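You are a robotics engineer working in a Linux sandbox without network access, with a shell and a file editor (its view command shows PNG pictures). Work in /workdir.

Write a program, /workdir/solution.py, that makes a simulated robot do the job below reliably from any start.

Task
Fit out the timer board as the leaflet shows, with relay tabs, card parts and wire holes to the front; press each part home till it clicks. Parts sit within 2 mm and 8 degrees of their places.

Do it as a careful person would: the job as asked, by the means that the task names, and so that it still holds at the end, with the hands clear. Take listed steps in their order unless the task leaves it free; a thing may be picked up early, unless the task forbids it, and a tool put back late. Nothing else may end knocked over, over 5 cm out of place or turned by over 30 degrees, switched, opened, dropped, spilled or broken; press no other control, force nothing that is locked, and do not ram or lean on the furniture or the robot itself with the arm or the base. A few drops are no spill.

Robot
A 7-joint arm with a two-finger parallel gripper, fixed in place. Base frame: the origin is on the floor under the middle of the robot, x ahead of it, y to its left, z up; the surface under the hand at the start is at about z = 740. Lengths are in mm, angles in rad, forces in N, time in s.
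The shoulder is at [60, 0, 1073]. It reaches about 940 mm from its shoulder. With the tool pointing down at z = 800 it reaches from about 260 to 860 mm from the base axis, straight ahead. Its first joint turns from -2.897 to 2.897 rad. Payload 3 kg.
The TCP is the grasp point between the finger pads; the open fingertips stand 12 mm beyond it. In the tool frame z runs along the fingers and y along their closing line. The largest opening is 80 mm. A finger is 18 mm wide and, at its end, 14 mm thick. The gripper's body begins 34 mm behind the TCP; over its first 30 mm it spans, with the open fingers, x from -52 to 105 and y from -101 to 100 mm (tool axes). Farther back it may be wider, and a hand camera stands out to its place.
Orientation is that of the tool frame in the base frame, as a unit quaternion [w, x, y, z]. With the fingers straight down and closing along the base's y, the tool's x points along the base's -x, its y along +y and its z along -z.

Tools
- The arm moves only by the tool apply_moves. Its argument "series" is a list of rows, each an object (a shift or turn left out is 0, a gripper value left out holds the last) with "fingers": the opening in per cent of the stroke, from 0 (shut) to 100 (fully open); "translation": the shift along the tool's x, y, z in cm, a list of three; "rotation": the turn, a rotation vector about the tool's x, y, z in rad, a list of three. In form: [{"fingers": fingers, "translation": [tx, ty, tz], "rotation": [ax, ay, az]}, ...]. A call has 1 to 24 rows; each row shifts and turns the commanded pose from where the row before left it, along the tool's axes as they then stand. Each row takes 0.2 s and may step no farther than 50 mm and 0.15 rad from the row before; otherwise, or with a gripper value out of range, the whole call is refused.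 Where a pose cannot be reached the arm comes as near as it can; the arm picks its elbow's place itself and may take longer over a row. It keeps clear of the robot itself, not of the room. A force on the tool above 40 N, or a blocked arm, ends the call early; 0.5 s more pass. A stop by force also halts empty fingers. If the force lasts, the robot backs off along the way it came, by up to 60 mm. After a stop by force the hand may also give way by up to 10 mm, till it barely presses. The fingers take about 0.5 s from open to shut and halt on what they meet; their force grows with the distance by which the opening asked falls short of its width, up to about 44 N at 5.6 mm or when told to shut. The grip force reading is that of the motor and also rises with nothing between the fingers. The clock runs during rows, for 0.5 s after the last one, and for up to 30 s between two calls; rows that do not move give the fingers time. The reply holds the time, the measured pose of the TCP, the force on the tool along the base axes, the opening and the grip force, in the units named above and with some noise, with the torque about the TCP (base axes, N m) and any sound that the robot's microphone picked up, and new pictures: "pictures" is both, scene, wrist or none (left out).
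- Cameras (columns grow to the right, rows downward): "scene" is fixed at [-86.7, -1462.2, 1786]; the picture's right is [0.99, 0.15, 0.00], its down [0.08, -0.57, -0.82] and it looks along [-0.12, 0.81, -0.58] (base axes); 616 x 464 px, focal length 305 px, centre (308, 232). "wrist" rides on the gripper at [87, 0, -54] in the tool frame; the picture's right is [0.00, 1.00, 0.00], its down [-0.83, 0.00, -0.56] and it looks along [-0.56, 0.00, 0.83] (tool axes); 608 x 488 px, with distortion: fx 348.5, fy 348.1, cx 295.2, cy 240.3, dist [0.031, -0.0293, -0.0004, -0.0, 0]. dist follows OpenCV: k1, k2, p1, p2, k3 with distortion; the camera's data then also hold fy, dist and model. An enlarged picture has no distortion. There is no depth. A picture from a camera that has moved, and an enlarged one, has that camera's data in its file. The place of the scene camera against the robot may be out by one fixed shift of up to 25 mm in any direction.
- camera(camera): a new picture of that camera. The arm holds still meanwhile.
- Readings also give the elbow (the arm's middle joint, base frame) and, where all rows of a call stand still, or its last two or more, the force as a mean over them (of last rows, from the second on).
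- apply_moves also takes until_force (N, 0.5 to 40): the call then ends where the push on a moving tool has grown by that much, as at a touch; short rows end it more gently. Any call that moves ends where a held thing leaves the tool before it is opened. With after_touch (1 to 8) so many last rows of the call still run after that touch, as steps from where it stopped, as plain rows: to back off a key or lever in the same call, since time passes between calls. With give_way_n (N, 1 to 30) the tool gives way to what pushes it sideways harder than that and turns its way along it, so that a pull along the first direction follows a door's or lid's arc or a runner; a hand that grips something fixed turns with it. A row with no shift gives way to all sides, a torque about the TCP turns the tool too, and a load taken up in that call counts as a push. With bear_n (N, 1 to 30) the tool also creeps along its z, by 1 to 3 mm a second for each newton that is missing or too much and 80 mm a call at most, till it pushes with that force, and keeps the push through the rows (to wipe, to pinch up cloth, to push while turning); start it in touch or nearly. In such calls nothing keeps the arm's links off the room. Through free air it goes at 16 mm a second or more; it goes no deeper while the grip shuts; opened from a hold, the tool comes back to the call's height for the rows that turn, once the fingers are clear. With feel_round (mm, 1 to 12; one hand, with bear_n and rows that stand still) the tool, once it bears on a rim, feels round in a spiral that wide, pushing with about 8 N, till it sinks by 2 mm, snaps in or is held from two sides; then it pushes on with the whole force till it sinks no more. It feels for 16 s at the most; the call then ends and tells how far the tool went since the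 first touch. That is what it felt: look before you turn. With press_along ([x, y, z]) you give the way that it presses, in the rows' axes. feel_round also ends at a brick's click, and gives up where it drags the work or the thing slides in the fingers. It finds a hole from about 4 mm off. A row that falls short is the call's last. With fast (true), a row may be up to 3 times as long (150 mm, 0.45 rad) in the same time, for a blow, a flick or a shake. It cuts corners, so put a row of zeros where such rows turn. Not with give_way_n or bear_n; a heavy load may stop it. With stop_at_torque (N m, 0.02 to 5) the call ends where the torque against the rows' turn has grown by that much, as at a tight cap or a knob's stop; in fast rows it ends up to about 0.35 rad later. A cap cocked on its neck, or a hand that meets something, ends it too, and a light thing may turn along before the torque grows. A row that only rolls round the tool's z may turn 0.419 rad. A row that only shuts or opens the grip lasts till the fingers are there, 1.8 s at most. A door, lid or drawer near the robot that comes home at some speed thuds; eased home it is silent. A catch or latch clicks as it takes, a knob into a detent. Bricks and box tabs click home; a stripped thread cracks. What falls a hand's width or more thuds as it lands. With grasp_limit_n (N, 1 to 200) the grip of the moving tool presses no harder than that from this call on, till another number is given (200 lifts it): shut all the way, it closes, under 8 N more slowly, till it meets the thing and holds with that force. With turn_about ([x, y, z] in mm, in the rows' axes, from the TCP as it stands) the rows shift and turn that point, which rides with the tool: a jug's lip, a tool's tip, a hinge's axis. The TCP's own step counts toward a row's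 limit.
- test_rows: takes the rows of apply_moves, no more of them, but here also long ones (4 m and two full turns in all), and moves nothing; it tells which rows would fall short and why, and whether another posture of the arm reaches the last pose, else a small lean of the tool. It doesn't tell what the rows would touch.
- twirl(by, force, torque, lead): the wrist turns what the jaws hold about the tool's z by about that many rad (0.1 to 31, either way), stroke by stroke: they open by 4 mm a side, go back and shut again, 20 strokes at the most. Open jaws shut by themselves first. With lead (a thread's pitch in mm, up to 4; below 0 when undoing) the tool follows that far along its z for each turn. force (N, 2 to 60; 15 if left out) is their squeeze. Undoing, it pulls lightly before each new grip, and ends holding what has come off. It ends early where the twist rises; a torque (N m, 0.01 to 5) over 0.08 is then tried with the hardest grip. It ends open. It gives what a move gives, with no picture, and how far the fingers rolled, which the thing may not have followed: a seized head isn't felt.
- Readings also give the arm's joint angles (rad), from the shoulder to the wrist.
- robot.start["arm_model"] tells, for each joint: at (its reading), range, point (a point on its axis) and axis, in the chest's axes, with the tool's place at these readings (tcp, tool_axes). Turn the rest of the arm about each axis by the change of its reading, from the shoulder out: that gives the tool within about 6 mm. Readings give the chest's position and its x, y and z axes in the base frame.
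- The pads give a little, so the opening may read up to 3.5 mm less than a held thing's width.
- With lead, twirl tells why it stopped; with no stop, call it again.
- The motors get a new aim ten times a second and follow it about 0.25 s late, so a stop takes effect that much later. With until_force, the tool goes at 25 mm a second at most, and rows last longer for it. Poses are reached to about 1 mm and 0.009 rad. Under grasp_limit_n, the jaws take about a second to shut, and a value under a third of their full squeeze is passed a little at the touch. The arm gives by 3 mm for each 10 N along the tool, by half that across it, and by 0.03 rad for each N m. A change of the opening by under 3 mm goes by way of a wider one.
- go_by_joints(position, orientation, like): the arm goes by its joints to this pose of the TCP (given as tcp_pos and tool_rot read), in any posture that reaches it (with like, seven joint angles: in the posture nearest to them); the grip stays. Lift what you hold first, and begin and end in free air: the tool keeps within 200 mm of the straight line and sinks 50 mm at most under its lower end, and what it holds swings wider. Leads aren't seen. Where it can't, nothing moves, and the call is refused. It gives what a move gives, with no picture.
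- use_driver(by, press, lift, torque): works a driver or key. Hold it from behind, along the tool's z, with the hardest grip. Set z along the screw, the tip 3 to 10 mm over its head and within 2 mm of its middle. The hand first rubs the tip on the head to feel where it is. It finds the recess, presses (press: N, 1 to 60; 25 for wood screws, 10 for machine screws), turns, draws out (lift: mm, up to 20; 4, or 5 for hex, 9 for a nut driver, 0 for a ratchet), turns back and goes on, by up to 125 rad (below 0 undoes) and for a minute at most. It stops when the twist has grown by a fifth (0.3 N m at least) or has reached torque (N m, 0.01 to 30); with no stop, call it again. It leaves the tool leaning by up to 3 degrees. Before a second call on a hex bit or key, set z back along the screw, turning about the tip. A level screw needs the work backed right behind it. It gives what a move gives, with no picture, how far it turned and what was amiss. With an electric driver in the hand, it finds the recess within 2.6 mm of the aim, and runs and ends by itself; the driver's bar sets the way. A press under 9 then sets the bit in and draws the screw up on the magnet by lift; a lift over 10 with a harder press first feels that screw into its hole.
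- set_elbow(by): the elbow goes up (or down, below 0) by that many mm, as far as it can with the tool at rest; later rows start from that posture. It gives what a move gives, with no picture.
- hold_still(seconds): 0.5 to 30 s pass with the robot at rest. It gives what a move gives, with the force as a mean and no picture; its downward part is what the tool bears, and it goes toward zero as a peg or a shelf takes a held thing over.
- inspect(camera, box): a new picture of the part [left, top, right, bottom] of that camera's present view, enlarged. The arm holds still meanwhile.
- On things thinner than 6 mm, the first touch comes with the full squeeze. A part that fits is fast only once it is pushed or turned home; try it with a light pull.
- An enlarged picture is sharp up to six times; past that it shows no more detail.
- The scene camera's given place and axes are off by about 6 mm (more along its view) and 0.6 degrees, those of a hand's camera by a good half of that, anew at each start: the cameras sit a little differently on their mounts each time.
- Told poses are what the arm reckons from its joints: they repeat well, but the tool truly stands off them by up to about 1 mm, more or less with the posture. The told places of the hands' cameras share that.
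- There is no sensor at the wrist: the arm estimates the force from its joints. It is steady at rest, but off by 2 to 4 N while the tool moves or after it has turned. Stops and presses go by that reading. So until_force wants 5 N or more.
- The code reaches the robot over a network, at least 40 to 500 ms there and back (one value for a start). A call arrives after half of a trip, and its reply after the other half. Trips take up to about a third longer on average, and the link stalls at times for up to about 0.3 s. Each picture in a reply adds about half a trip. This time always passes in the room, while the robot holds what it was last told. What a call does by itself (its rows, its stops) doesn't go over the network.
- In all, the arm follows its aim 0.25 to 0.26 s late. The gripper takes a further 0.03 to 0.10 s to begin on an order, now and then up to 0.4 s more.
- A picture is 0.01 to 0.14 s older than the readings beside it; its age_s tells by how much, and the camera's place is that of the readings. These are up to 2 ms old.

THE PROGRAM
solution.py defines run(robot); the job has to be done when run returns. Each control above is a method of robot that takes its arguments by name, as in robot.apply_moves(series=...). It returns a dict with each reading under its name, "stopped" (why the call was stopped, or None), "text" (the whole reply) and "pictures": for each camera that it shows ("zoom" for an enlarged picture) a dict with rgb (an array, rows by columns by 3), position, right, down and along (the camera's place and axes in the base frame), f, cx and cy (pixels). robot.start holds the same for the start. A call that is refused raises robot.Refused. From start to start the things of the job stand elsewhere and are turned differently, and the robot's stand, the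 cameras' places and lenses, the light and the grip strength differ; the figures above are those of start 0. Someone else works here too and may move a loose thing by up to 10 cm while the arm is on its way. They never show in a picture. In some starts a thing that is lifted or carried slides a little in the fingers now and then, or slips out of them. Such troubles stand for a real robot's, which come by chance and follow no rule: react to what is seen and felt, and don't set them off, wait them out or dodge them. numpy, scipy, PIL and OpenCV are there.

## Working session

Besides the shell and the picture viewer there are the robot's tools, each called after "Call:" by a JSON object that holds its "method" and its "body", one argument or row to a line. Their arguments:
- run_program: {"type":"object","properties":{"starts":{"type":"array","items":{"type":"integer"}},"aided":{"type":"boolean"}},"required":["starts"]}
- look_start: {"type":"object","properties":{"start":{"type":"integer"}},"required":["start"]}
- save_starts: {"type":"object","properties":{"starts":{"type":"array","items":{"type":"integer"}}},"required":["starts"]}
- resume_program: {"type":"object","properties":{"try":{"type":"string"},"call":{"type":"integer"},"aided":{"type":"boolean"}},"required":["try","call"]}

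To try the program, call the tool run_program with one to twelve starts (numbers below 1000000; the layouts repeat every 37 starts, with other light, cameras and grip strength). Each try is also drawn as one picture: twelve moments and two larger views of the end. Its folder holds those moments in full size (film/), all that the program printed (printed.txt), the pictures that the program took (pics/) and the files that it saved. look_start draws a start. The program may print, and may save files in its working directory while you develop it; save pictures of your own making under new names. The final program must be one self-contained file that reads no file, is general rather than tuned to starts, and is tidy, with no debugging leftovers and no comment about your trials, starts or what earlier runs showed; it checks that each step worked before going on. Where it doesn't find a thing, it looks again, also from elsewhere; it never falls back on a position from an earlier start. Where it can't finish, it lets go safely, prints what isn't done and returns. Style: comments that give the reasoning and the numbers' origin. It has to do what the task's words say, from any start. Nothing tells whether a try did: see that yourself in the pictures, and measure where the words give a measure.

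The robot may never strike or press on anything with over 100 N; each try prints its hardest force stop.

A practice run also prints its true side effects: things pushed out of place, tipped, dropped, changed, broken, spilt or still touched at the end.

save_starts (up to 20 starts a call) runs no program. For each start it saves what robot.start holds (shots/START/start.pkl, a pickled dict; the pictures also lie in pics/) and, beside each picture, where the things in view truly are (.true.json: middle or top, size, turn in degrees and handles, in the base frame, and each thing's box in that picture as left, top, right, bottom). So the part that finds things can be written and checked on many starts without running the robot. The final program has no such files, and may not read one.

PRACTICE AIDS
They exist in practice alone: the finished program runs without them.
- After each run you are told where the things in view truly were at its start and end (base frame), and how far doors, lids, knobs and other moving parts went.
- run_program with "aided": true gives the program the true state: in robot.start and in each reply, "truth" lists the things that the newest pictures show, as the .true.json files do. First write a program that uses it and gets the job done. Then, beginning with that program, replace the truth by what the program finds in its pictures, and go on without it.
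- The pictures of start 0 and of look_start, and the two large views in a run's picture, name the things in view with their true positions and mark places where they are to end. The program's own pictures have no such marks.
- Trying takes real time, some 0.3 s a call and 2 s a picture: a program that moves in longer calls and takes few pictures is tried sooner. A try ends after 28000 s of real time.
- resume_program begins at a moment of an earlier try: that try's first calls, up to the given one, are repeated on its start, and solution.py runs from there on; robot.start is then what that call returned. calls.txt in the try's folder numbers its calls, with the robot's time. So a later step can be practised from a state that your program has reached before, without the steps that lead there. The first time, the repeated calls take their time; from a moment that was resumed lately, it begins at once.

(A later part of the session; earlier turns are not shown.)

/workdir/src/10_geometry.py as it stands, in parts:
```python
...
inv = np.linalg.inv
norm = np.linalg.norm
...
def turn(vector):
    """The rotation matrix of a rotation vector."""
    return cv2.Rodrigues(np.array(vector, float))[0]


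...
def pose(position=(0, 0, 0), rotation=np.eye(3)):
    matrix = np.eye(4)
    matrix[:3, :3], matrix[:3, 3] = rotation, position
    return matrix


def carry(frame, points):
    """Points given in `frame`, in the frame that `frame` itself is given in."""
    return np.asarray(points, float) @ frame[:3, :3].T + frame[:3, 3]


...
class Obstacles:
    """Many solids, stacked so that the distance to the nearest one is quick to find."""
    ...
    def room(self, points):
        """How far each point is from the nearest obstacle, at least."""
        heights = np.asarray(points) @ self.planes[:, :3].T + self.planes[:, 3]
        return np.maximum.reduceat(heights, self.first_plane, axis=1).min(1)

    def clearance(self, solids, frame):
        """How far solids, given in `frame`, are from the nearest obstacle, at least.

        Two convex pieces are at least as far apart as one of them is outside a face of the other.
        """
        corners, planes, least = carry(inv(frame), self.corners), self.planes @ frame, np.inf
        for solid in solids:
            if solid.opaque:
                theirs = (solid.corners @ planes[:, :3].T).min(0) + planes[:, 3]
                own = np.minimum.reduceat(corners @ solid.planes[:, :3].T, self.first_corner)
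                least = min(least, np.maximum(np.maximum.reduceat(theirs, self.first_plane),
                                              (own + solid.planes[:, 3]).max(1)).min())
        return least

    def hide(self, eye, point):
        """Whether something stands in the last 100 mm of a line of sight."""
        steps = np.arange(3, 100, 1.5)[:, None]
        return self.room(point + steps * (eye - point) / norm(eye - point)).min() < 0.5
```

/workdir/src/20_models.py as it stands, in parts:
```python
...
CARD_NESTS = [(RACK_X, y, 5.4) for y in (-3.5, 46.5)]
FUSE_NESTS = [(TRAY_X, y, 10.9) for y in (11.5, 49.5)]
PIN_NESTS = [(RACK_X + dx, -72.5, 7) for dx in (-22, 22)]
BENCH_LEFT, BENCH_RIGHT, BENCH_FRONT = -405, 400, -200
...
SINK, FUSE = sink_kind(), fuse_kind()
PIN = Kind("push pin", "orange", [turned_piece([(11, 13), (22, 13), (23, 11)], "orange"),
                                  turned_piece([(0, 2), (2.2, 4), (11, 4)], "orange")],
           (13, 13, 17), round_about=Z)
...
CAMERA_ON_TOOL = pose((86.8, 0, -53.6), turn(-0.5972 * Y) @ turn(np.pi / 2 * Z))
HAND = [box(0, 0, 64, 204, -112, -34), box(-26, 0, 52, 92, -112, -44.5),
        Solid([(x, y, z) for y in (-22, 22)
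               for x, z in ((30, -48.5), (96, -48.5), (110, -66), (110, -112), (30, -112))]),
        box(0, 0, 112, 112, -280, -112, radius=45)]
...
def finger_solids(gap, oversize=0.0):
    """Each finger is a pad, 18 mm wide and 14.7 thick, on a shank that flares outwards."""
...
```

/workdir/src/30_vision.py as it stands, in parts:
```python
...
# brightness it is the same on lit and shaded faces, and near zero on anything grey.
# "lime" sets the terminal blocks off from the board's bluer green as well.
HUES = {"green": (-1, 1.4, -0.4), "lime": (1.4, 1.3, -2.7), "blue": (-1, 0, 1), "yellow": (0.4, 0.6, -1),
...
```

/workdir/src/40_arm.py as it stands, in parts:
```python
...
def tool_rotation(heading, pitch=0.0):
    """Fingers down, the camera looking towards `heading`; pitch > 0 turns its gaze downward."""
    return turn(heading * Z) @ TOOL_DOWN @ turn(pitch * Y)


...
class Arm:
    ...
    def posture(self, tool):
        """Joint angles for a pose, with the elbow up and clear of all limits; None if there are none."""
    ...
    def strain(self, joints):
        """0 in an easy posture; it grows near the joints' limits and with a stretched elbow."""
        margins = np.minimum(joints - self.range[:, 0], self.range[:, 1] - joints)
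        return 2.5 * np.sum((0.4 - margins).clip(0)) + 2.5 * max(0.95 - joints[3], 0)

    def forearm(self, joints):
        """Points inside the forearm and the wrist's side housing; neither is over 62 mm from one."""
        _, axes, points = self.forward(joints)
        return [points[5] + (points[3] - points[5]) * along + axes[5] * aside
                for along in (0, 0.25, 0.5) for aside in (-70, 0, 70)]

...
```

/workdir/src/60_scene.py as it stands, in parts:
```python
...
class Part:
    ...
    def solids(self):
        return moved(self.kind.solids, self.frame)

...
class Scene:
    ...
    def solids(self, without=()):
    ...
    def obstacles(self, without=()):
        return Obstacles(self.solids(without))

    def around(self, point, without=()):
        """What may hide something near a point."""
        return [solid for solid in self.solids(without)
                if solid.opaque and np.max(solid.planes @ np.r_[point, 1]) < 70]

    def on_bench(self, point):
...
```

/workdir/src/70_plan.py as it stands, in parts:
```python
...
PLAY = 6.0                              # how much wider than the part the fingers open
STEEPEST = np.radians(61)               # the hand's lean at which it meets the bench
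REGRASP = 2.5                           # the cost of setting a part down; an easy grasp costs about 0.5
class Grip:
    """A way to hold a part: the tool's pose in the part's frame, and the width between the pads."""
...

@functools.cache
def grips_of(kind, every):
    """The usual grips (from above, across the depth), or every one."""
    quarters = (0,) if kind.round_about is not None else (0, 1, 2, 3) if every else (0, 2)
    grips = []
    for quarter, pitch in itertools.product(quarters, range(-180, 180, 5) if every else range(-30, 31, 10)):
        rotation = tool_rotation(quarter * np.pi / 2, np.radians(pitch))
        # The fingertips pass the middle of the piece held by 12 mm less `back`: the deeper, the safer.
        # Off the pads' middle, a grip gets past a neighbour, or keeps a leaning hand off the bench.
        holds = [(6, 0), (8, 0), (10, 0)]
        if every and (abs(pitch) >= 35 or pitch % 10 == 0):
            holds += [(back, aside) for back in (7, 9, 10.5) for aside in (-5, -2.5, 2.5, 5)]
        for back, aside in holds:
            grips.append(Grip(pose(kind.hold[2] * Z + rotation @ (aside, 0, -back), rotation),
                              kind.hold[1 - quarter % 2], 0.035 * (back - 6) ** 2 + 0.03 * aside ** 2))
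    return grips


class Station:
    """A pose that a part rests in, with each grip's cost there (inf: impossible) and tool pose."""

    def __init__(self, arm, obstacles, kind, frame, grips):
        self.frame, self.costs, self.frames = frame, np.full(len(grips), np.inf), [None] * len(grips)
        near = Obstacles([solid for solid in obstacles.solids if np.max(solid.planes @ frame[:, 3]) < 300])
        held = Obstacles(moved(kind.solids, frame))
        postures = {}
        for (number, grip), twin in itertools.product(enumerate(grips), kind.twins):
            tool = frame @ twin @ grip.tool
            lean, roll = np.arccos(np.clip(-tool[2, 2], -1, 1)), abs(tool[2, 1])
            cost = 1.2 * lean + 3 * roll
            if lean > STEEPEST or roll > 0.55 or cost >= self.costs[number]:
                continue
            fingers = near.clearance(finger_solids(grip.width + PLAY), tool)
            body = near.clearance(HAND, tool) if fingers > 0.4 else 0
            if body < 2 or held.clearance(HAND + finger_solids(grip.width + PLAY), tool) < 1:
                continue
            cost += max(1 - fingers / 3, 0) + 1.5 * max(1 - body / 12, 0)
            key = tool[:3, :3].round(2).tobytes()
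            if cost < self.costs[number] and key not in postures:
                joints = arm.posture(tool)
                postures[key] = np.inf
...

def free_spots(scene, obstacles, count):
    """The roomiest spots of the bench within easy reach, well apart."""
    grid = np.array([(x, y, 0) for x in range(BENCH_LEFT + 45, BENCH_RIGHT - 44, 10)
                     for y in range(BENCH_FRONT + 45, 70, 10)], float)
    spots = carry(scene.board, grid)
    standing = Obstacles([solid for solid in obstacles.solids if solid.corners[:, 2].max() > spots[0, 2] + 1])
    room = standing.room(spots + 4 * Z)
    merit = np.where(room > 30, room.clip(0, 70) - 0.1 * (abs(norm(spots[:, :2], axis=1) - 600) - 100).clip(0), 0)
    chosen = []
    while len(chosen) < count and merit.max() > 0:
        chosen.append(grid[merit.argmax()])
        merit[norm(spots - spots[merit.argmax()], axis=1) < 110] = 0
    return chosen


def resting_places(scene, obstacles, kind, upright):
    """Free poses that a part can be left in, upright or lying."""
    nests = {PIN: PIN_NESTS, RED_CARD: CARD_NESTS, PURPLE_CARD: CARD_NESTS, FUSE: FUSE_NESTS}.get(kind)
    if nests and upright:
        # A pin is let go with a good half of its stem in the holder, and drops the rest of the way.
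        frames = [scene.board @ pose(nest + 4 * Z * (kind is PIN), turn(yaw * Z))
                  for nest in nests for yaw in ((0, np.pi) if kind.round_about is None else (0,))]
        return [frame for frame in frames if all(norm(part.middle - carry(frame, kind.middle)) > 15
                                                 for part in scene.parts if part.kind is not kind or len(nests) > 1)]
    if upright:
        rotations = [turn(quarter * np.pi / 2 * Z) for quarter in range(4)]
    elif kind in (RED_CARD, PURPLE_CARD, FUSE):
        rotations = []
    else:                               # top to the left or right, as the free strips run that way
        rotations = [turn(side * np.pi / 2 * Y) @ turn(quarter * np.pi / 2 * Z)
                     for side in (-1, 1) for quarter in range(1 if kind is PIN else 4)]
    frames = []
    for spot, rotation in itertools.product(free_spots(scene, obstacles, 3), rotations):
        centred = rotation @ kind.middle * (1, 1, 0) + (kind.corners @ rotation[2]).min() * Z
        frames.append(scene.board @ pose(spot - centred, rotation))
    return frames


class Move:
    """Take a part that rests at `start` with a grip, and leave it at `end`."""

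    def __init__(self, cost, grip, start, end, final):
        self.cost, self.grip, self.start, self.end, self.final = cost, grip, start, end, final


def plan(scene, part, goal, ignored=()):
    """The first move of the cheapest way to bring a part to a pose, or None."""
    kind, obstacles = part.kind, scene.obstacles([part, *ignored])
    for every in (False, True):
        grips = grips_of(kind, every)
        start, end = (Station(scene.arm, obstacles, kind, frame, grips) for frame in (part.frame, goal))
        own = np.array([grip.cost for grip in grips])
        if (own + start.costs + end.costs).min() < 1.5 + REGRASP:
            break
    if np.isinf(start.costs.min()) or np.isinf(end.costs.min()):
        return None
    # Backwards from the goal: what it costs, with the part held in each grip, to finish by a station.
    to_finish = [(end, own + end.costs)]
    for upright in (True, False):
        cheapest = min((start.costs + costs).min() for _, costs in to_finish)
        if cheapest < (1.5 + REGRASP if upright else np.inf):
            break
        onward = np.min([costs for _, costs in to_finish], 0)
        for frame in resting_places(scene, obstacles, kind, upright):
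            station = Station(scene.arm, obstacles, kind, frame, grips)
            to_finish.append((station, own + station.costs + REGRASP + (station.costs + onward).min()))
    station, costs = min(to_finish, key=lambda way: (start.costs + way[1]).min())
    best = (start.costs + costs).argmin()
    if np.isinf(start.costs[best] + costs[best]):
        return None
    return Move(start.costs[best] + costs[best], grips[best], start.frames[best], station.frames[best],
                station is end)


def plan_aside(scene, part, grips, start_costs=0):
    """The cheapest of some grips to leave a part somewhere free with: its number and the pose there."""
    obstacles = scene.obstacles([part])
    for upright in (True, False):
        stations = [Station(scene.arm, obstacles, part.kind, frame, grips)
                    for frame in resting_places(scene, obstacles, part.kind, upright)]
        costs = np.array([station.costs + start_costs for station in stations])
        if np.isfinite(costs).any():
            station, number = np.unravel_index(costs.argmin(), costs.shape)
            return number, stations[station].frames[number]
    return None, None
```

```bash
cd /workdir; cat > dev/sub.py <<'E'
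def sub(p,*pairs):
    p='/workdir/src/'+p; s=open(p).read()
    for a,b in pairs:
        if isinstance(a,tuple):
            i=s.index(a[0]); j=s.index(a[1],i) if a[1] else len(s); s=s[:i]+b+s[j:]
        else:
            assert a in s,a
            s=s.replace(a,b)
    open(p,'w').write(s)
E
python3 - <<'E'
exec(open('/workdir/dev/sub.py').read())
sub('10_geometry.py',(('    def clearance(self','    def hide('),'''    def clearance(self, solids, frame, shifts=(0, 0, 0)):
        """How far solids, given in `frame`, are from the nearest obstacle at least, for each shift.

        Two convex pieces are at least as far apart as one of them is outside a face of the other.
        """
        corners, planes, least = carry(inv(frame), self.corners), self.planes @ frame, np.inf
        heights = shifts @ planes[:, :3].T + planes[:, 3]
        for solid in solids:
            if solid.opaque:
                normals = solid.planes[:, :3].T
                theirs = (solid.corners @ planes[:, :3].T).min(0) + heights
                own = (np.minimum.reduceat(corners @ normals, self.first_corner)
                       + (solid.planes[:, 3] - shifts @ normals)[..., None, :])
                gaps = np.maximum(np.maximum.reduceat(theirs, self.first_plane, axis=-1), own.max(-1))
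                least = np.minimum(least, gaps.min(-1))
        return least

    def near(self, point, radius):
        return Obstacles([solid for solid in self.solids if np.max(solid.planes @ np.r_[point, 1]) < radius])

'''))
sub('70_plan.py',(('@functools.cache','def free_spots'),'''@functools.cache
def grips_of(kind, every):
    """The usual grips (from above, across the depth), or every one. Those turned alike are adjacent."""
    quarters = (0,) if kind.round_about is not None else (0, 1, 2, 3) if every else (0, 2)
    grips, itself = [], Obstacles(kind.solids)
    for quarter, pitch in itertools.product(quarters, range(-180, 180, 5) if every else range(-30, 31, 10)):
        rotation, width = tool_rotation(quarter * np.pi / 2, np.radians(pitch)), kind.hold[1 - quarter % 2]
        # The fingertips pass the middle of the piece held by 12 mm less `back`: the deeper, the safer.
        # Off the pads' middle, a grip gets past a neighbour, or keeps a leaning hand off the bench.
        holds = [(0, back) for back in (6, 8, 10)]
        holds += [(aside, back) for aside in (-5, -2.5, 2.5, 5) for back in (7, 9, 10.5) if every]
        shifts = np.array([(aside, 0, -back) for aside, back in holds])
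        centred = pose(kind.hold[2] * Z, rotation)
        clear = itself.clearance(HAND + finger_solids(width + PLAY), centred, shifts) > 1
        grips += [Grip(centred @ pose(shift), width, 0.035 * (shift[2] + 6) ** 2 + 0.03 * shift[0] ** 2)
                  for shift in shifts[clear]]
    return grips


class Station:
    """A pose that a part rests in: each grip's cost there (inf: impossible), and the twin it is for."""

    def __init__(self, arm, obstacles, kind, frame, grips):
        self.costs, self.frames = np.full(len(grips), np.inf), np.zeros((len(grips), 4, 4))
        middle = carry(frame, kind.middle)
        by_fingers, by_hand = obstacles.near(middle, 75), obstacles.near(middle, 280)
        for _, group in itertools.groupby(range(len(grips)), key=lambda n: grips[n].tool[:3, :3].tobytes()):
            group = np.array(list(group))
            base = grips[group[0]]
            shifts = carry(inv(base.tool), [grips[number].tool[:3, 3] for number in group])
            for twin in kind.twins:
                tool = frame @ twin @ base.tool
                lean, roll = np.arccos(np.clip(-tool[2, 2], -1, 1)), abs(tool[2, 1])
                if lean > STEEPEST or roll > (0.6 if kind.round_about is None else 0.2):
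                    continue
                fingers = by_fingers.clearance(finger_solids(base.width + PLAY), tool, shifts)
                if fingers.max() < 0.4:
                    continue
                body = by_hand.clearance(HAND, tool, shifts)
                costs = 1.2 * lean + 3 * roll + (1 - fingers / 3).clip(0) + 1.5 * (1 - body / 12).clip(0)
                costs[(fingers < 0.4) | (body < 2)] = np.inf
                joints = arm.posture(tool) if np.any(costs < self.costs[group]) else None
                if joints is not None and obstacles.room(arm.forearm(joints)).min() > 62:
                    eye = carry(tool, CAMERA_ON_TOOL[:3, 3]) + 25 * Z
                    costs += arm.strain(joints) + 0.6 * by_fingers.hide(eye, middle + 4 * Z)
                    better = costs < self.costs[group]
                    self.costs[group[better]], self.frames[group[better]] = costs[better], frame @ twin


'''),
(('def resting_places','class Move'),'''def resting_places(scene, obstacles, part, attitude):
    """Free poses that a part can be left in."""
    kind = part.kind
    nests = {PIN: PIN_NESTS, RED_CARD: CARD_NESTS, PURPLE_CARD: CARD_NESTS, FUSE: FUSE_NESTS}.get(kind)
    if nests and attitude == "upright":
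        # A pin is let go with a good half of its stem in the holder, and drops the rest of the way.
        frames = [scene.board @ pose(nest + 4 * Z * (kind is PIN), turn(yaw * Z))
                  for nest in nests for yaw in ((0, np.pi) if kind.round_about is None else (0,))]
        return [frame for frame in frames if all(norm(other.middle - carry(frame, kind.middle)) > 15
                                                 for other in scene.parts if other is not part)]
    if nests and kind is not PIN:
        return []
    spins = [turn(quarter * np.pi / 2 * Z) for quarter in range(1 if kind is PIN else 4)]
    # A lying part has its top to the left or right, as the free strips of the bench run that way.
    tips = {"upright": (0,), "lying": (-np.pi / 2, np.pi / 2), "upside down": (np.pi,)}[attitude]
    frames = []
    for spot, tip, spin in itertools.product(free_spots(scene, obstacles, 2), tips, spins):
        rotation = turn(tip * Y) @ spin
        centred = rotation @ kind.middle * (1, 1, 0) + (kind.corners @ rotation[2]).min() * Z
        frames.append(scene.board @ pose(spot - centred, rotation))
    return frames


'''),
('''    for upright in (True, False):
        cheapest = min((start.costs + costs).min() for _, costs in to_finish)
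        if cheapest < (1.5 + REGRASP if upright else np.inf):
''','''    for attitude in ("upright", "lying", "upside down"):
        cheapest = min((start.costs + costs).min() for _, costs in to_finish)
        if cheapest < (1.5 + REGRASP if attitude == "upright" else np.inf):
'''),('resting_places(scene, obstacles, kind, upright)','resting_places(scene, obstacles, part, attitude)'),
('''    for upright in (True, False):
        stations''','''    for attitude in ("upright", "lying", "upside down"):
        stations'''),('resting_places(scene, obstacles, part.kind, upright)','resting_places(scene, obstacles, part, attitude)'),
('room.clip(0, 70) - 0.1 * (abs(norm(spots[:, :2], axis=1) - 600) - 100).clip(0), 0)','room.clip(0, 60) - 0.1 * (abs(norm(spots[:, :2], axis=1) - 600) - 100).clip(0), 0)'),
('range(BENCH_LEFT + 45, BENCH_RIGHT - 44, 10)','range(BENCH_LEFT + 55, BENCH_RIGHT - 54, 10)'),('range(BENCH_FRONT + 45, 70, 10)','range(BENCH_FRONT + 50, 70, 10)'))
sub('60_scene.py',('''        return [solid for solid in self.solids(without)
                if solid.opaque and np.max(solid.planes @ np.r_[point, 1]) < 70]
''','''        return self.obstacles(without).near(point, 70).solids
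'''))
E
(T=560 ./py dev/plantest.py $(seq 0 2 36) > tmp/p0.txt 2>&1 &  T=560 ./py dev/plantest.py $(seq 1 2 35) > tmp/p1.txt 2>&1; wait); cat tmp/p0.txt tmp/p1.txt | sort -s -n -k1,1 | sed 's/terminal //'
```

```text
1 push pin [34. 16.  8.] tilt 0 -> [-257.  -72.   11.] tilt 0 cost 0.0 leans 0 0 [-2.5  0.  26. ] 4s
3 medium block [149.  89.  -0.] tilt 0 -> [-350. -150.   -0.] tilt 0 cost 4.4 leans 0 0 [ 0.   0.  23.5] 5s
5 long block ['[266. 133.  -0.] tilt 0'] FAIL 2
6 fuse ['[232.  49.  11.] tilt 0'] FAIL 4
6 long block ['[-91.  89.  -0.] tilt 0'] FAIL 1
7 medium block [156. -17.  11.] tilt 90 -> [-108. -150.   11.] tilt 90 cost 10.7 leans 0 0 [-8.   0.  15.5] 13s
7 medium block [-108. -150.   11.] tilt 90 -> [-120. -150.   -0.] tilt 0 cost 7.5 leans 50 40 [-7.7  0.  20.8] 9s
8 short block ['[205. 122.  -0.] tilt 0'] FAIL 1
9 long block [256. 141.  -0.] tilt 0 -> [-350. -150.   -0.] tilt 0 cost 7.6 leans 40 40 [ 0.   8.7 21.9] 6s
10 short block ['[-60. 104.  -0.] tilt 0'] FAIL 1
12 medium block ['[ -1. 118.  -0.] tilt 0'] FAIL 2
12 long block ['[ 80. 111.  -0.] tilt 0'] FAIL 1
13 fuse [232.  50.  11.] tilt 0 -> [232.  12.  21.] tilt 180 cost 7.9 leans 10 10 [-1.4  0.  -2.7] 3s
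13 medium block ['[130. 110.  -0.] tilt 0'] FAIL 1
14 push pin [-224.  163.    0.] tilt 0 -> home cost 2.9 leans 25 25 [ 2.2  0.  27.6] 1s
14 medium block ['[146.  42.   6.] tilt 90'] FAIL 28
15 push pin ['[-10.  -5.   8.] tilt 0'] FAIL 2
15 short block [279.  60.   5.] tilt 0 -> home cost 2.9 leans 10 10 [-0.  -0.6 26.3] 2s
16 heat sink [254. 128.   0.] tilt 0 -> home cost 2.6 leans 10 10 [ 6.5  0.  22. ] 2s
18 push pin [-207.  -29.    9.] tilt 90 -> [-338. -150.    6.] tilt 90 cost 14.8 leans 10 10 [-10.8   0.   16.4] 4s
18 push pin [-338. -150.    6.] tilt 90 -> [-257.  -72.   11.] tilt 0 cost 9.4 leans 50 40 [-8.7  0.  23.4] 3s
19 long block ['[126.  21.   6.] tilt 0'] FAIL 1
20 medium block [255. 128.  -0.] tilt 0 -> home cost 3.1 leans 20 20 [ 2.7 -0.  23. ] 0s
21 push pin ['[ 58. -31.   8.] tilt 0'] FAIL 3
21 short block ['[ 75. 114.  -0.] tilt 0'] FAIL 1
23 medium block ['[178. -79.   6.] tilt 90'] FAIL 27
27 heat sink [-160.  -14.    0.] tilt 0 -> home cost 2.9 leans 20 20 [ 3.4  0.  23.4] 0s
27 medium block [325.  38.   6.] tilt 90 -> [-338. -150.    6.] tilt 90 cost 11.2 leans 0 0 [ 0.   8.  15.5] 12s
27 medium block [-338. -150.    6.] tilt 90 -> [-350. -150.   -0.] tilt 0 cost 8.2 leans 50 40 [ 0.  10.6 20.3] 8s
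28 short block [ -26. -118.   -0.] tilt 0 -> home cost 3.0 leans 10 10 [ 1.7  0.  25.3] 0s
29 long block ['[289. 200.  -0.] tilt 0'] FAIL 1
30 short block ['[137. 124.  -0.] tilt 0'] FAIL 2
30 long block ['[203. 157.  -0.] tilt 0'] FAIL 1
31 short block ['[203. 176.  -0.] tilt 0'] FAIL 1
32 push pin [-250.  104.    0.] tilt 0 -> home cost 4.0 leans 15 15 [-2.1  0.  28.4] 6s
32 fuse [232.  49.  11.] tilt 0 -> [232.  11.  11.] tilt 0 cost 9.3 leans 20 20 [-1.1  0.  16.7] 5s
32 short block ['[-28. 102.  -0.] tilt 0'] FAIL 1
34 fuse [232.  49.  11.] tilt 0 -> [232.  11.  11.] tilt 0 cost 9.3 leans 20 20 [ 1.1  0.  16.7] 5s
35 push pin ['[-221.  -23.   28.] tilt 180'] FAIL 55
35 fuse ['[232.  50.  11.] tilt 0'] FAIL 3
35 short block [287.  66.   6.] tilt 90 -> [-338. -150.    6.] tilt 90 cost 9.9 leans 0 0 [ 0.  9. 18.] 10s
35 short block [-338. -150.    6.] tilt 90 -> [-350. -150.   -0.] tilt 0 cost 6.9 leans 45 45 [ 0.  11.  19.4] 6s
35 medium block [290. 104.  -0.] tilt 0 -> [-350. -150.   -0.] tilt 0 cost 4.6 leans 25 25 [-0.  -3.4 22.8] 7s
```

```bash
cd /workdir && wc -l src/*.py dev/*.py && cat src/10_geometry.py src/20_models.py
```

```text
   179 src/10_geometry.py
   165 src/20_models.py
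   295 src/30_vision.py
   186 src/40_arm.py
   105 src/50_bench.py
   318 src/60_scene.py
   152 src/70_plan.py
   233 src/80_job.py
    49 dev/ba.py
    47 dev/base.py
    29 dev/collect.py
    21 dev/d1.py
    34 dev/d2.py
    15 dev/d3.py
    49 dev/dimfit.py
    71 dev/exp1.py
    15 dev/exp2.py
    58 dev/load.py
    26 dev/ortho.py
    38 dev/plantest.py
    11 dev/rec.py
    13 dev/sheet.py
     9 dev/sub.py
    17 dev/t1.py
    48 dev/trace.py
  2183 total
import functools
import itertools
import operator

import cv2
import numpy as np
from scipy.optimize import least_squares
from scipy.spatial import ConvexHull
from scipy.spatial.transform import Rotation

# ---------------------------------------------------------------------------------------------
# Geometry. Poses are 4 x 4 matrices, lengths are in mm and angles in rad.
# ---------------------------------------------------------------------------------------------
X, Y, Z = np.eye(3)
inv = np.linalg.inv
norm = np.linalg.norm
first = operator.itemgetter(0)


def turn(vector):
    """The rotation matrix of a rotation vector."""
    return cv2.Rodrigues(np.array(vector, float))[0]


def turn_vector(matrix):
    return Rotation.from_matrix(matrix[:3, :3]).as_rotvec()


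def pose(position=(0, 0, 0), rotation=np.eye(3)):
    matrix = np.eye(4)
    matrix[:3, :3], matrix[:3, 3] = rotation, position
    return matrix


def carry(frame, points):
    """Points given in `frame`, in the frame that `frame` itself is given in."""
    return np.asarray(points, float) @ frame[:3, :3].T + frame[:3, 3]


def shifted(frame, by):
    return pose(by) @ frame


def turned_about(point, vector):
    """The motion that turns by a rotation vector about a point."""
    return pose(point, turn(vector)) @ pose(-np.asarray(point, float))


def wrap(angle):
    return (angle + np.pi) % (2 * np.pi) - np.pi


def angle_between(a, b):
    return np.arctan2(norm(np.cross(a, b)), np.dot(a, b))


def swing(a, b):
    """The shortest rotation vector that takes direction a to direction b."""
    axis = np.cross(a, b)
    return axis / max(norm(axis), 1e-12) * angle_between(a, b)


class Solid:
    """A convex piece of a thing, or a flat mark on it (then it has a `facing`).

    `tone` tells how it stands out from what lies around it in a picture (None: not reliably).
    """

    def __init__(self, corners, tone=None, facing=None, opaque=True):
        self.corners, self.tone, self.facing = np.array(corners, float), tone, facing
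        self.opaque = opaque and facing is None
        if self.opaque:
            self.planes = np.unique(ConvexHull(self.corners).equations.round(6) + 0.0, axis=0)

    def moved(self, frame):
        """A copy in another frame."""
        copy = Solid(carry(frame, self.corners), self.tone, opaque=False)
        copy.opaque = self.opaque
        if self.facing is not None:
            copy.facing = frame[:3, :3] @ self.facing
        if self.opaque:
            copy.planes = self.planes @ inv(frame)
        return copy

    def entry(self, eye, points):
        """Where the rays from eye (0) through points (1) enter the piece; inf where they miss."""
        height = self.planes[:, :3] @ eye + self.planes[:, 3]
        rate = (points - eye) @ self.planes[:, :3].T
        at = -height / np.where(abs(rate) < 1e-9, 1e-9, rate)
        enter = np.where(rate < 0, at, 0).max(1)
        leave = np.where(rate >= 0, at, np.inf).min(1)
        return np.where(enter < leave, enter, np.inf)


def oblong(x, y, width, depth, radius=0.0):
    """The outline of a rectangle with rounded corners."""
    angles = np.linspace(0, np.pi / 2, 4) if radius else np.zeros(1)
    return np.array([(x + sx * (width / 2 - radius + radius * np.cos(a)),
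                      y + sy * (depth / 2 - radius + radius * np.sin(a)))
                     for sx in (-1, 1) for sy in (-1, 1) for a in angles])


def circle(x, y, diameter):
    angles = np.arange(24) * np.pi / 12
    return np.c_[x + diameter / 2 * np.cos(angles), y + diameter / 2 * np.sin(angles)]


def at_height(outline, z):
    return np.c_[outline, np.full(len(outline), z)]


def box(x, y, width, depth, foot, top, tone=None, radius=0.0, bevel=0.0):
    rings = [at_height(oblong(x, y, width, depth, radius), z) for z in (foot, top - bevel)]
    if bevel:
        inner = oblong(x, y, width - 2 * bevel, depth - 2 * bevel, max(radius - bevel, 0))
        rings.append(at_height(inner, top))
    return Solid(np.vstack(rings), tone)


def turned_piece(profile, tone=None):
    """A round piece about an upright axis, from (z, diameter) pairs."""
    return Solid(np.vstack([at_height(circle(0, 0, d), z) for z, d in profile]), tone)


def top_mark(outline, z, tone):
    return Solid(at_height(outline, z), tone, facing=Z)


def front_mark(outline, y, tone):
    return Solid(at_height(outline, y)[:, [0, 2, 1]], tone, facing=-Y)


def moved(solids, frame):
    return [solid.moved(frame) for solid in solids]


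def corners_of(solids):
    return np.vstack([solid.corners for solid in solids])


class Obstacles:
    """Many solids, stacked so that the distance to the nearest one is quick to find."""

    def __init__(self, solids):
        self.solids = [solid for solid in solids if solid.opaque]
        self.planes = np.vstack([solid.planes for solid in self.solids])
        self.corners = corners_of(self.solids)
        self.first_plane = np.cumsum([0] + [len(solid.planes) for solid in self.solids[:-1]])
        self.first_corner = np.cumsum([0] + [len(solid.corners) for solid in self.solids[:-1]])

    def room(self, points):
        """How far each point is from the nearest obstacle, at least."""
        heights = np.asarray(points) @ self.planes[:, :3].T + self.planes[:, 3]
        return np.maximum.reduceat(heights, self.first_plane, axis=1).min(1)

    def clearance(self, solids, frame, shifts=(0, 0, 0)):
        """How far solids, given in `frame`, are from the nearest obstacle at least, for each shift.

        Two convex pieces are at least as far apart as one of them is outside a face of the other.
        """
        corners, planes, least = carry(inv(frame), self.corners), self.planes @ frame, np.inf
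        heights = shifts @ planes[:, :3].T + planes[:, 3]
        for solid in solids:
            if solid.opaque:
                normals = solid.planes[:, :3].T
                theirs = (solid.corners @ planes[:, :3].T).min(0) + heights
                own = (np.minimum.reduceat(corners @ normals, self.first_corner)
                       + (solid.planes[:, 3] - shifts @ normals)[..., None, :])
                gaps = np.maximum(np.maximum.reduceat(theirs, self.first_plane, axis=-1), own.max(-1))
                least = np.minimum(least, gaps.min(-1))
        return least

    def near(self, point, radius):
        return Obstacles([solid for solid in self.solids if np.max(solid.planes @ np.r_[point, 1]) < radius])

    def hide(self, eye, point):
        """Whether something stands in the last 100 mm of a line of sight."""
        steps = np.arange(3, 100, 1.5)[:, None]
        return self.room(point + steps * (eye - point) / norm(eye - point)).min() < 0.5


# ---------------------------------------------------------------------------------------------
# Shapes of the kit and the hand, measured from calibrated close-up pictures and by touch.
# The board's frame: origin on the bench under its middle, x to the right, y to the back, z up.
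# A part's frame: origin in the middle of its foot, z up, its front towards -y.
# ---------------------------------------------------------------------------------------------
BOARD_TOP, RIM = 20, 28                 # heights of the board's face and of its sockets' rims
SINK_AT = (70, 42)
CARD_SLOTS = ((-76, 54), (-8, 54))
FUSE_CLIPS = ((70, -14), (70, -50))
RELAY_SOCKETS = ((-88, 0), (-50, 0), (-12, 0))
BLOCK_SOCKETS = ((-90, -54), (-54, -54), (-8, -54))
POLE = 7.62                             # pitch of a terminal block's poles

# The rack and the tray are screwed down beside the board. Their nests: where a part's foot rests.
RACK_X, TRAY_X = -235, 232
CARD_NESTS = [(RACK_X, y, 5.4) for y in (-3.5, 46.5)]
FUSE_NESTS = [(TRAY_X, y, 10.9) for y in (11.5, 49.5)]
PIN_NESTS = [(RACK_X + dx, -72.5, 7) for dx in (-22, 22)]
BENCH_LEFT, BENCH_RIGHT, BENCH_FRONT = -405, 400, -200


def board_solids():
    x, y = SINK_AT
    solids = [box(0, 0, 230, 150, BOARD_TOP - 1.6, BOARD_TOP, "green", radius=3)]
    solids += [box(*slot, 51.5, 9, BOARD_TOP, 29, "light") for slot in CARD_SLOTS]
    solids += [box(*socket, 23.5, 29.6, BOARD_TOP, RIM, "dark") for socket in RELAY_SOCKETS]
    for poles, socket in enumerate(BLOCK_SOCKETS, 2):
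        size = (poles * POLE + 2.3, 12.3)
        solids += [box(*socket, *size, BOARD_TOP, RIM), top_mark(oblong(*socket, *size), RIM, "light")]
    solids += [top_mark(oblong(x, y, 26, 18, 4.5), RIM + 0.3, "light"), box(x, y, 40, 30, BOARD_TOP, RIM)]
    for side in (-1, 1):                # the heat sink's posts and frame, and the fuse clips
        solids += [top_mark(oblong(x + 30 * side, y, 14, 14, 2), RIM + 0.1, "light"),
                   top_mark(circle(x + 30 * side, y, 4.5), RIM + 0.1, "dark"),
                   box(x + 30 * side, y, 14, 14, BOARD_TOP, RIM),
                   box(x, y + 20 * side, 82, 2, BOARD_TOP, 33),
                   box(x + 40 * side, y, 2, 42, BOARD_TOP, 33)]
        solids += [box(cx + 15.8 * side, cy, 11.5, 15.5, BOARD_TOP, 31.5) for cx, cy in FUSE_CLIPS]
    solids += [box(24, cy, 8, 8, BOARD_TOP, 30.5, radius=3) for cy in (-6, -30)]       # capacitors
    return solids


BOARD = board_solids()
UNDER_BOARD = box(0, 0, 228, 148, 0, BOARD_TOP - 1.6)
FIXTURES = [box(0, 0, 264, 160, 0, 8), UNDER_BOARD]
FIXTURES += [box(x, -15.5, 100, 180, 0, 5) for x in (RACK_X, TRAY_X)]
FIXTURES += [box(RACK_X, PIN_NESTS[0][1], 62, 20, 5, 18)]
FIXTURES += [box(x, y, 52, 10, 5, 13.5) for x, y, _ in CARD_NESTS]
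FIXTURES += [box(x + dx, y, 12, 17, 5, 16.5) for dx in (-16, 16) for x, y, _ in FUSE_NESTS]
FIXTURES += [box(TRAY_X + dx, y, width, 13, 5, 13)                           # empty block nests
             for dx, y, width in ((-23, -36, 19), (21, -36, 26), (0, -80, 34))]
FIXTURES += [box(700, 100, 470, 900, 0, 150)]                                # whatever is on the next table
BENCH = box(0, 100, 1000, 620, -50, 0)

# The leaflet is a 420 mm wide sheet that leans back from its foot edge, where its frame lies.
# It can slide, so the wedge that the hand keeps clear of is 4 mm larger.
LEAFLET = Solid([(x, y + dy, z) for x in (-210, 210) for y, z in ((0, 1.5), (190, 265))
                 for dy in (0, 3)], "light")
LEAFLET_STAND = Solid([(x, y, z) for x in (-214, 214) for y, z in ((-6, 0), (189, 271), (260, 0))])


class Kind:
    """A kind of thing. `hold` is (width, depth, height of the middle) of the piece that is gripped.

    `twins` are the motions that leave it looking and fitting the same.
    """

    def __init__(self, name, hue, solids, hold=None, round_about=None, two_way=False):
        self.name, self.hue, self.solids, self.hold = name, hue, solids, hold
        self.round_about = round_about
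        self.corners = corners_of([solid for solid in solids if solid.opaque])
        low, high = self.corners.min(0), self.corners.max(0)
        self.middle, self.size = (low + high) / 2, norm(high - low)
        self.twins = [pose(rotation=turn(angle * Z)) for angle in ((0, np.pi) if two_way else (0,))]
        if round_about is not None:
            self.twins = [turned_about(self.middle, angle * round_about) @ twin
                          for angle in np.arange(24) * np.pi / 12 for twin in self.twins]


def relay_kind(hue):
    return Kind(f"{hue} relay", hue, [box(0, 0, 21.5, 28, 8, 40, hue, radius=1.5, bevel=0.8),
                                      box(0, 0, 18, 24, 0, 8),
                                      Solid(at_height(oblong(0, 0, 18, 24), 0), "dark", facing=-Z),
                                      box(0, -9.3, 12, 6, 40, 41.2, "not " + hue, radius=1.2)],
                (21.5, 28, 29))


def block_kind(name, poles):
    width = poles * POLE
    solids = [box(0, 0, width, 13, 8, 23, "lime", bevel=0.5), box(0, 0, width - 2.2, 7.6, 0.4, 8, "lime")]
    for x in (np.arange(poles) - (poles - 1) / 2) * POLE:
        solids += [top_mark(circle(x, 2, 4.7), 23.2, "not green"),           # screw
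                   front_mark(oblong(x, 14.7, 4.5, 6.1), -6.55, "not green")]  # wire hole
    return Kind(f"{name} terminal block", "lime", solids, (width, 13, 15.5))


def card_kind(name, hue, components):
    """`components` holds the (x, width, thickness, foot, top) of the larger ones on its front."""
    solids = [box(0, 0, 56, 1.6, 9.3, 50, hue), box(0, 0, 44, 1.6, 0, 9.3)]
    solids += [box(x, -0.8 - thick / 2, width, thick, foot, top, "not " + hue)
               for x, width, thick, foot, top in components]
    solids += [front_mark(oblong(x, 34.2, 2, 4), -0.85, "not " + hue) for x in range(-20, 21, 8)]
    return Kind(f"{hue} {name} card", hue, solids, (56, 1.6, 42))


def sink_kind():
    solids = [box(0, 0, 76, 36, 0, 3.8, radius=1.5), top_mark(oblong(0, 0, 76, 36, 1.5), 3.8, "any"),
              box(0, 0, 36, 36, 3.8, 25.9)]
    solids += [top_mark(circle(x, 0, 5.3), 3.8, "dark") for x in (-30, 30)]
    solids += [top_mark(oblong(0, 4.28 * fin, 36, 1.7), 26, "light") for fin in range(-4, 5)]
    return Kind("heat sink", None, solids, (36, 36, 14), two_way=True)


def fuse_kind():
    def ring(x, diameter):
        return at_height(circle(0, 5.15, diameter), x)[:, [2, 0, 1]]
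    solids = [Solid(np.vstack([ring(-10, 9.8), ring(10, 9.8)]), "any")]
    for end in (-1, 1):                 # a metal cap with a bevelled end face
        solids += [Solid(np.vstack([ring(10 * end, 10.3), ring(18.3 * end, 10.3), ring(19 * end, 9)]), "any"),
                   Solid(ring(19.05 * end, 9), "any", facing=end * X)]
    return Kind("fuse", None, solids, (38, 9.8, 5.15), round_about=X, two_way=True)


SINK, FUSE = sink_kind(), fuse_kind()
PIN = Kind("push pin", "orange", [turned_piece([(11, 13), (22, 13), (23, 11)], "orange"),
                                  turned_piece([(0, 2), (2.2, 4), (11, 4)], "orange")],
           (13, 13, 17), round_about=Z)
RED_CARD = card_kind("display", "red", [(0, 36, 5.2, 12.5, 28.4)])
PURPLE_CARD = card_kind("logic", "purple", [(-6, 30, 2.2, 15, 22.6), (19.2, 5, 2.4, 13, 25)])
BLUE_RELAY, YELLOW_RELAY = relay_kind("blue"), relay_kind("yellow")
BLOCKS = [block_kind("short", 2), block_kind("medium", 3), block_kind("long", 4)]
DISH = Kind("dish with a ball", "red",  # not of the kit: it is only found to be kept clear of
            [turned_piece([(24 + 17 * np.sin(a), 34 * np.cos(a)) for a in np.linspace(-1.4, 1.4, 9)], "red"),
             turned_piece([(0, 72), (19, 72)])], round_about=Z)
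KINDS = [SINK, PIN, RED_CARD, PURPLE_CARD, FUSE, BLUE_RELAY, YELLOW_RELAY, *BLOCKS, DISH]

# The leaflet's steps 2 to 7, in order: each part with the place of its foot when it is home.
STEPS = [(SINK, (*SINK_AT, RIM))]
STEPS += [(PIN, (SINK_AT[0] + dx, SINK_AT[1], RIM + 4 - 11)) for dx in (-30, 30)]
STEPS += [(kind, (*slot, BOARD_TOP)) for kind, slot in zip((RED_CARD, PURPLE_CARD), CARD_SLOTS)]
STEPS += [(FUSE, (*clips, 23.3)) for clips in FUSE_CLIPS]
STEPS += [(kind, (*socket, BOARD_TOP))
          for kind, socket in zip((BLUE_RELAY, YELLOW_RELAY, BLUE_RELAY), RELAY_SOCKETS)]
STEPS += [(kind, (*socket, BOARD_TOP)) for kind, socket in zip(BLOCKS, BLOCK_SOCKETS)]

# The hand, in the tool's frame. The camera's place is from the robot's description; calibration
# finds the rest. Behind the fingers: the body, a bar on one side, the camera, and the wrist.
CAMERA_ON_TOOL = pose((86.8, 0, -53.6), turn(-0.5972 * Y) @ turn(np.pi / 2 * Z))
HAND = [box(0, 0, 64, 204, -112, -34), box(-26, 0, 52, 92, -112, -44.5),
        Solid([(x, y, z) for y in (-22, 22)
               for x, z in ((30, -48.5), (96, -48.5), (110, -66), (110, -112), (30, -112))]),
        box(0, 0, 112, 112, -280, -112, radius=45)]


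@functools.lru_cache(64)
def finger_solids(gap, oversize=0.0):
    """Each finger is a pad, 18 mm wide and 14.7 thick, on a shank that flares outwards."""
    def piece(side, levels):
        return Solid([(x, side * (gap / 2 + y), z) for z, inner, outer, half in levels
                      for y in (inner - oversize, outer + oversize)
                      for x in (-half - oversize, half + oversize)])
    return [piece(side, levels) for side in (-1, 1) for levels in (
        [(12 - oversize, 0, 14.7, 9), (-7, 0, 14.7, 9)],
        [(-5, 3.5, 15.5, 9.2), (-22, 8.5, 26, 11), (-60, 8.5, 26, 11)])]
```

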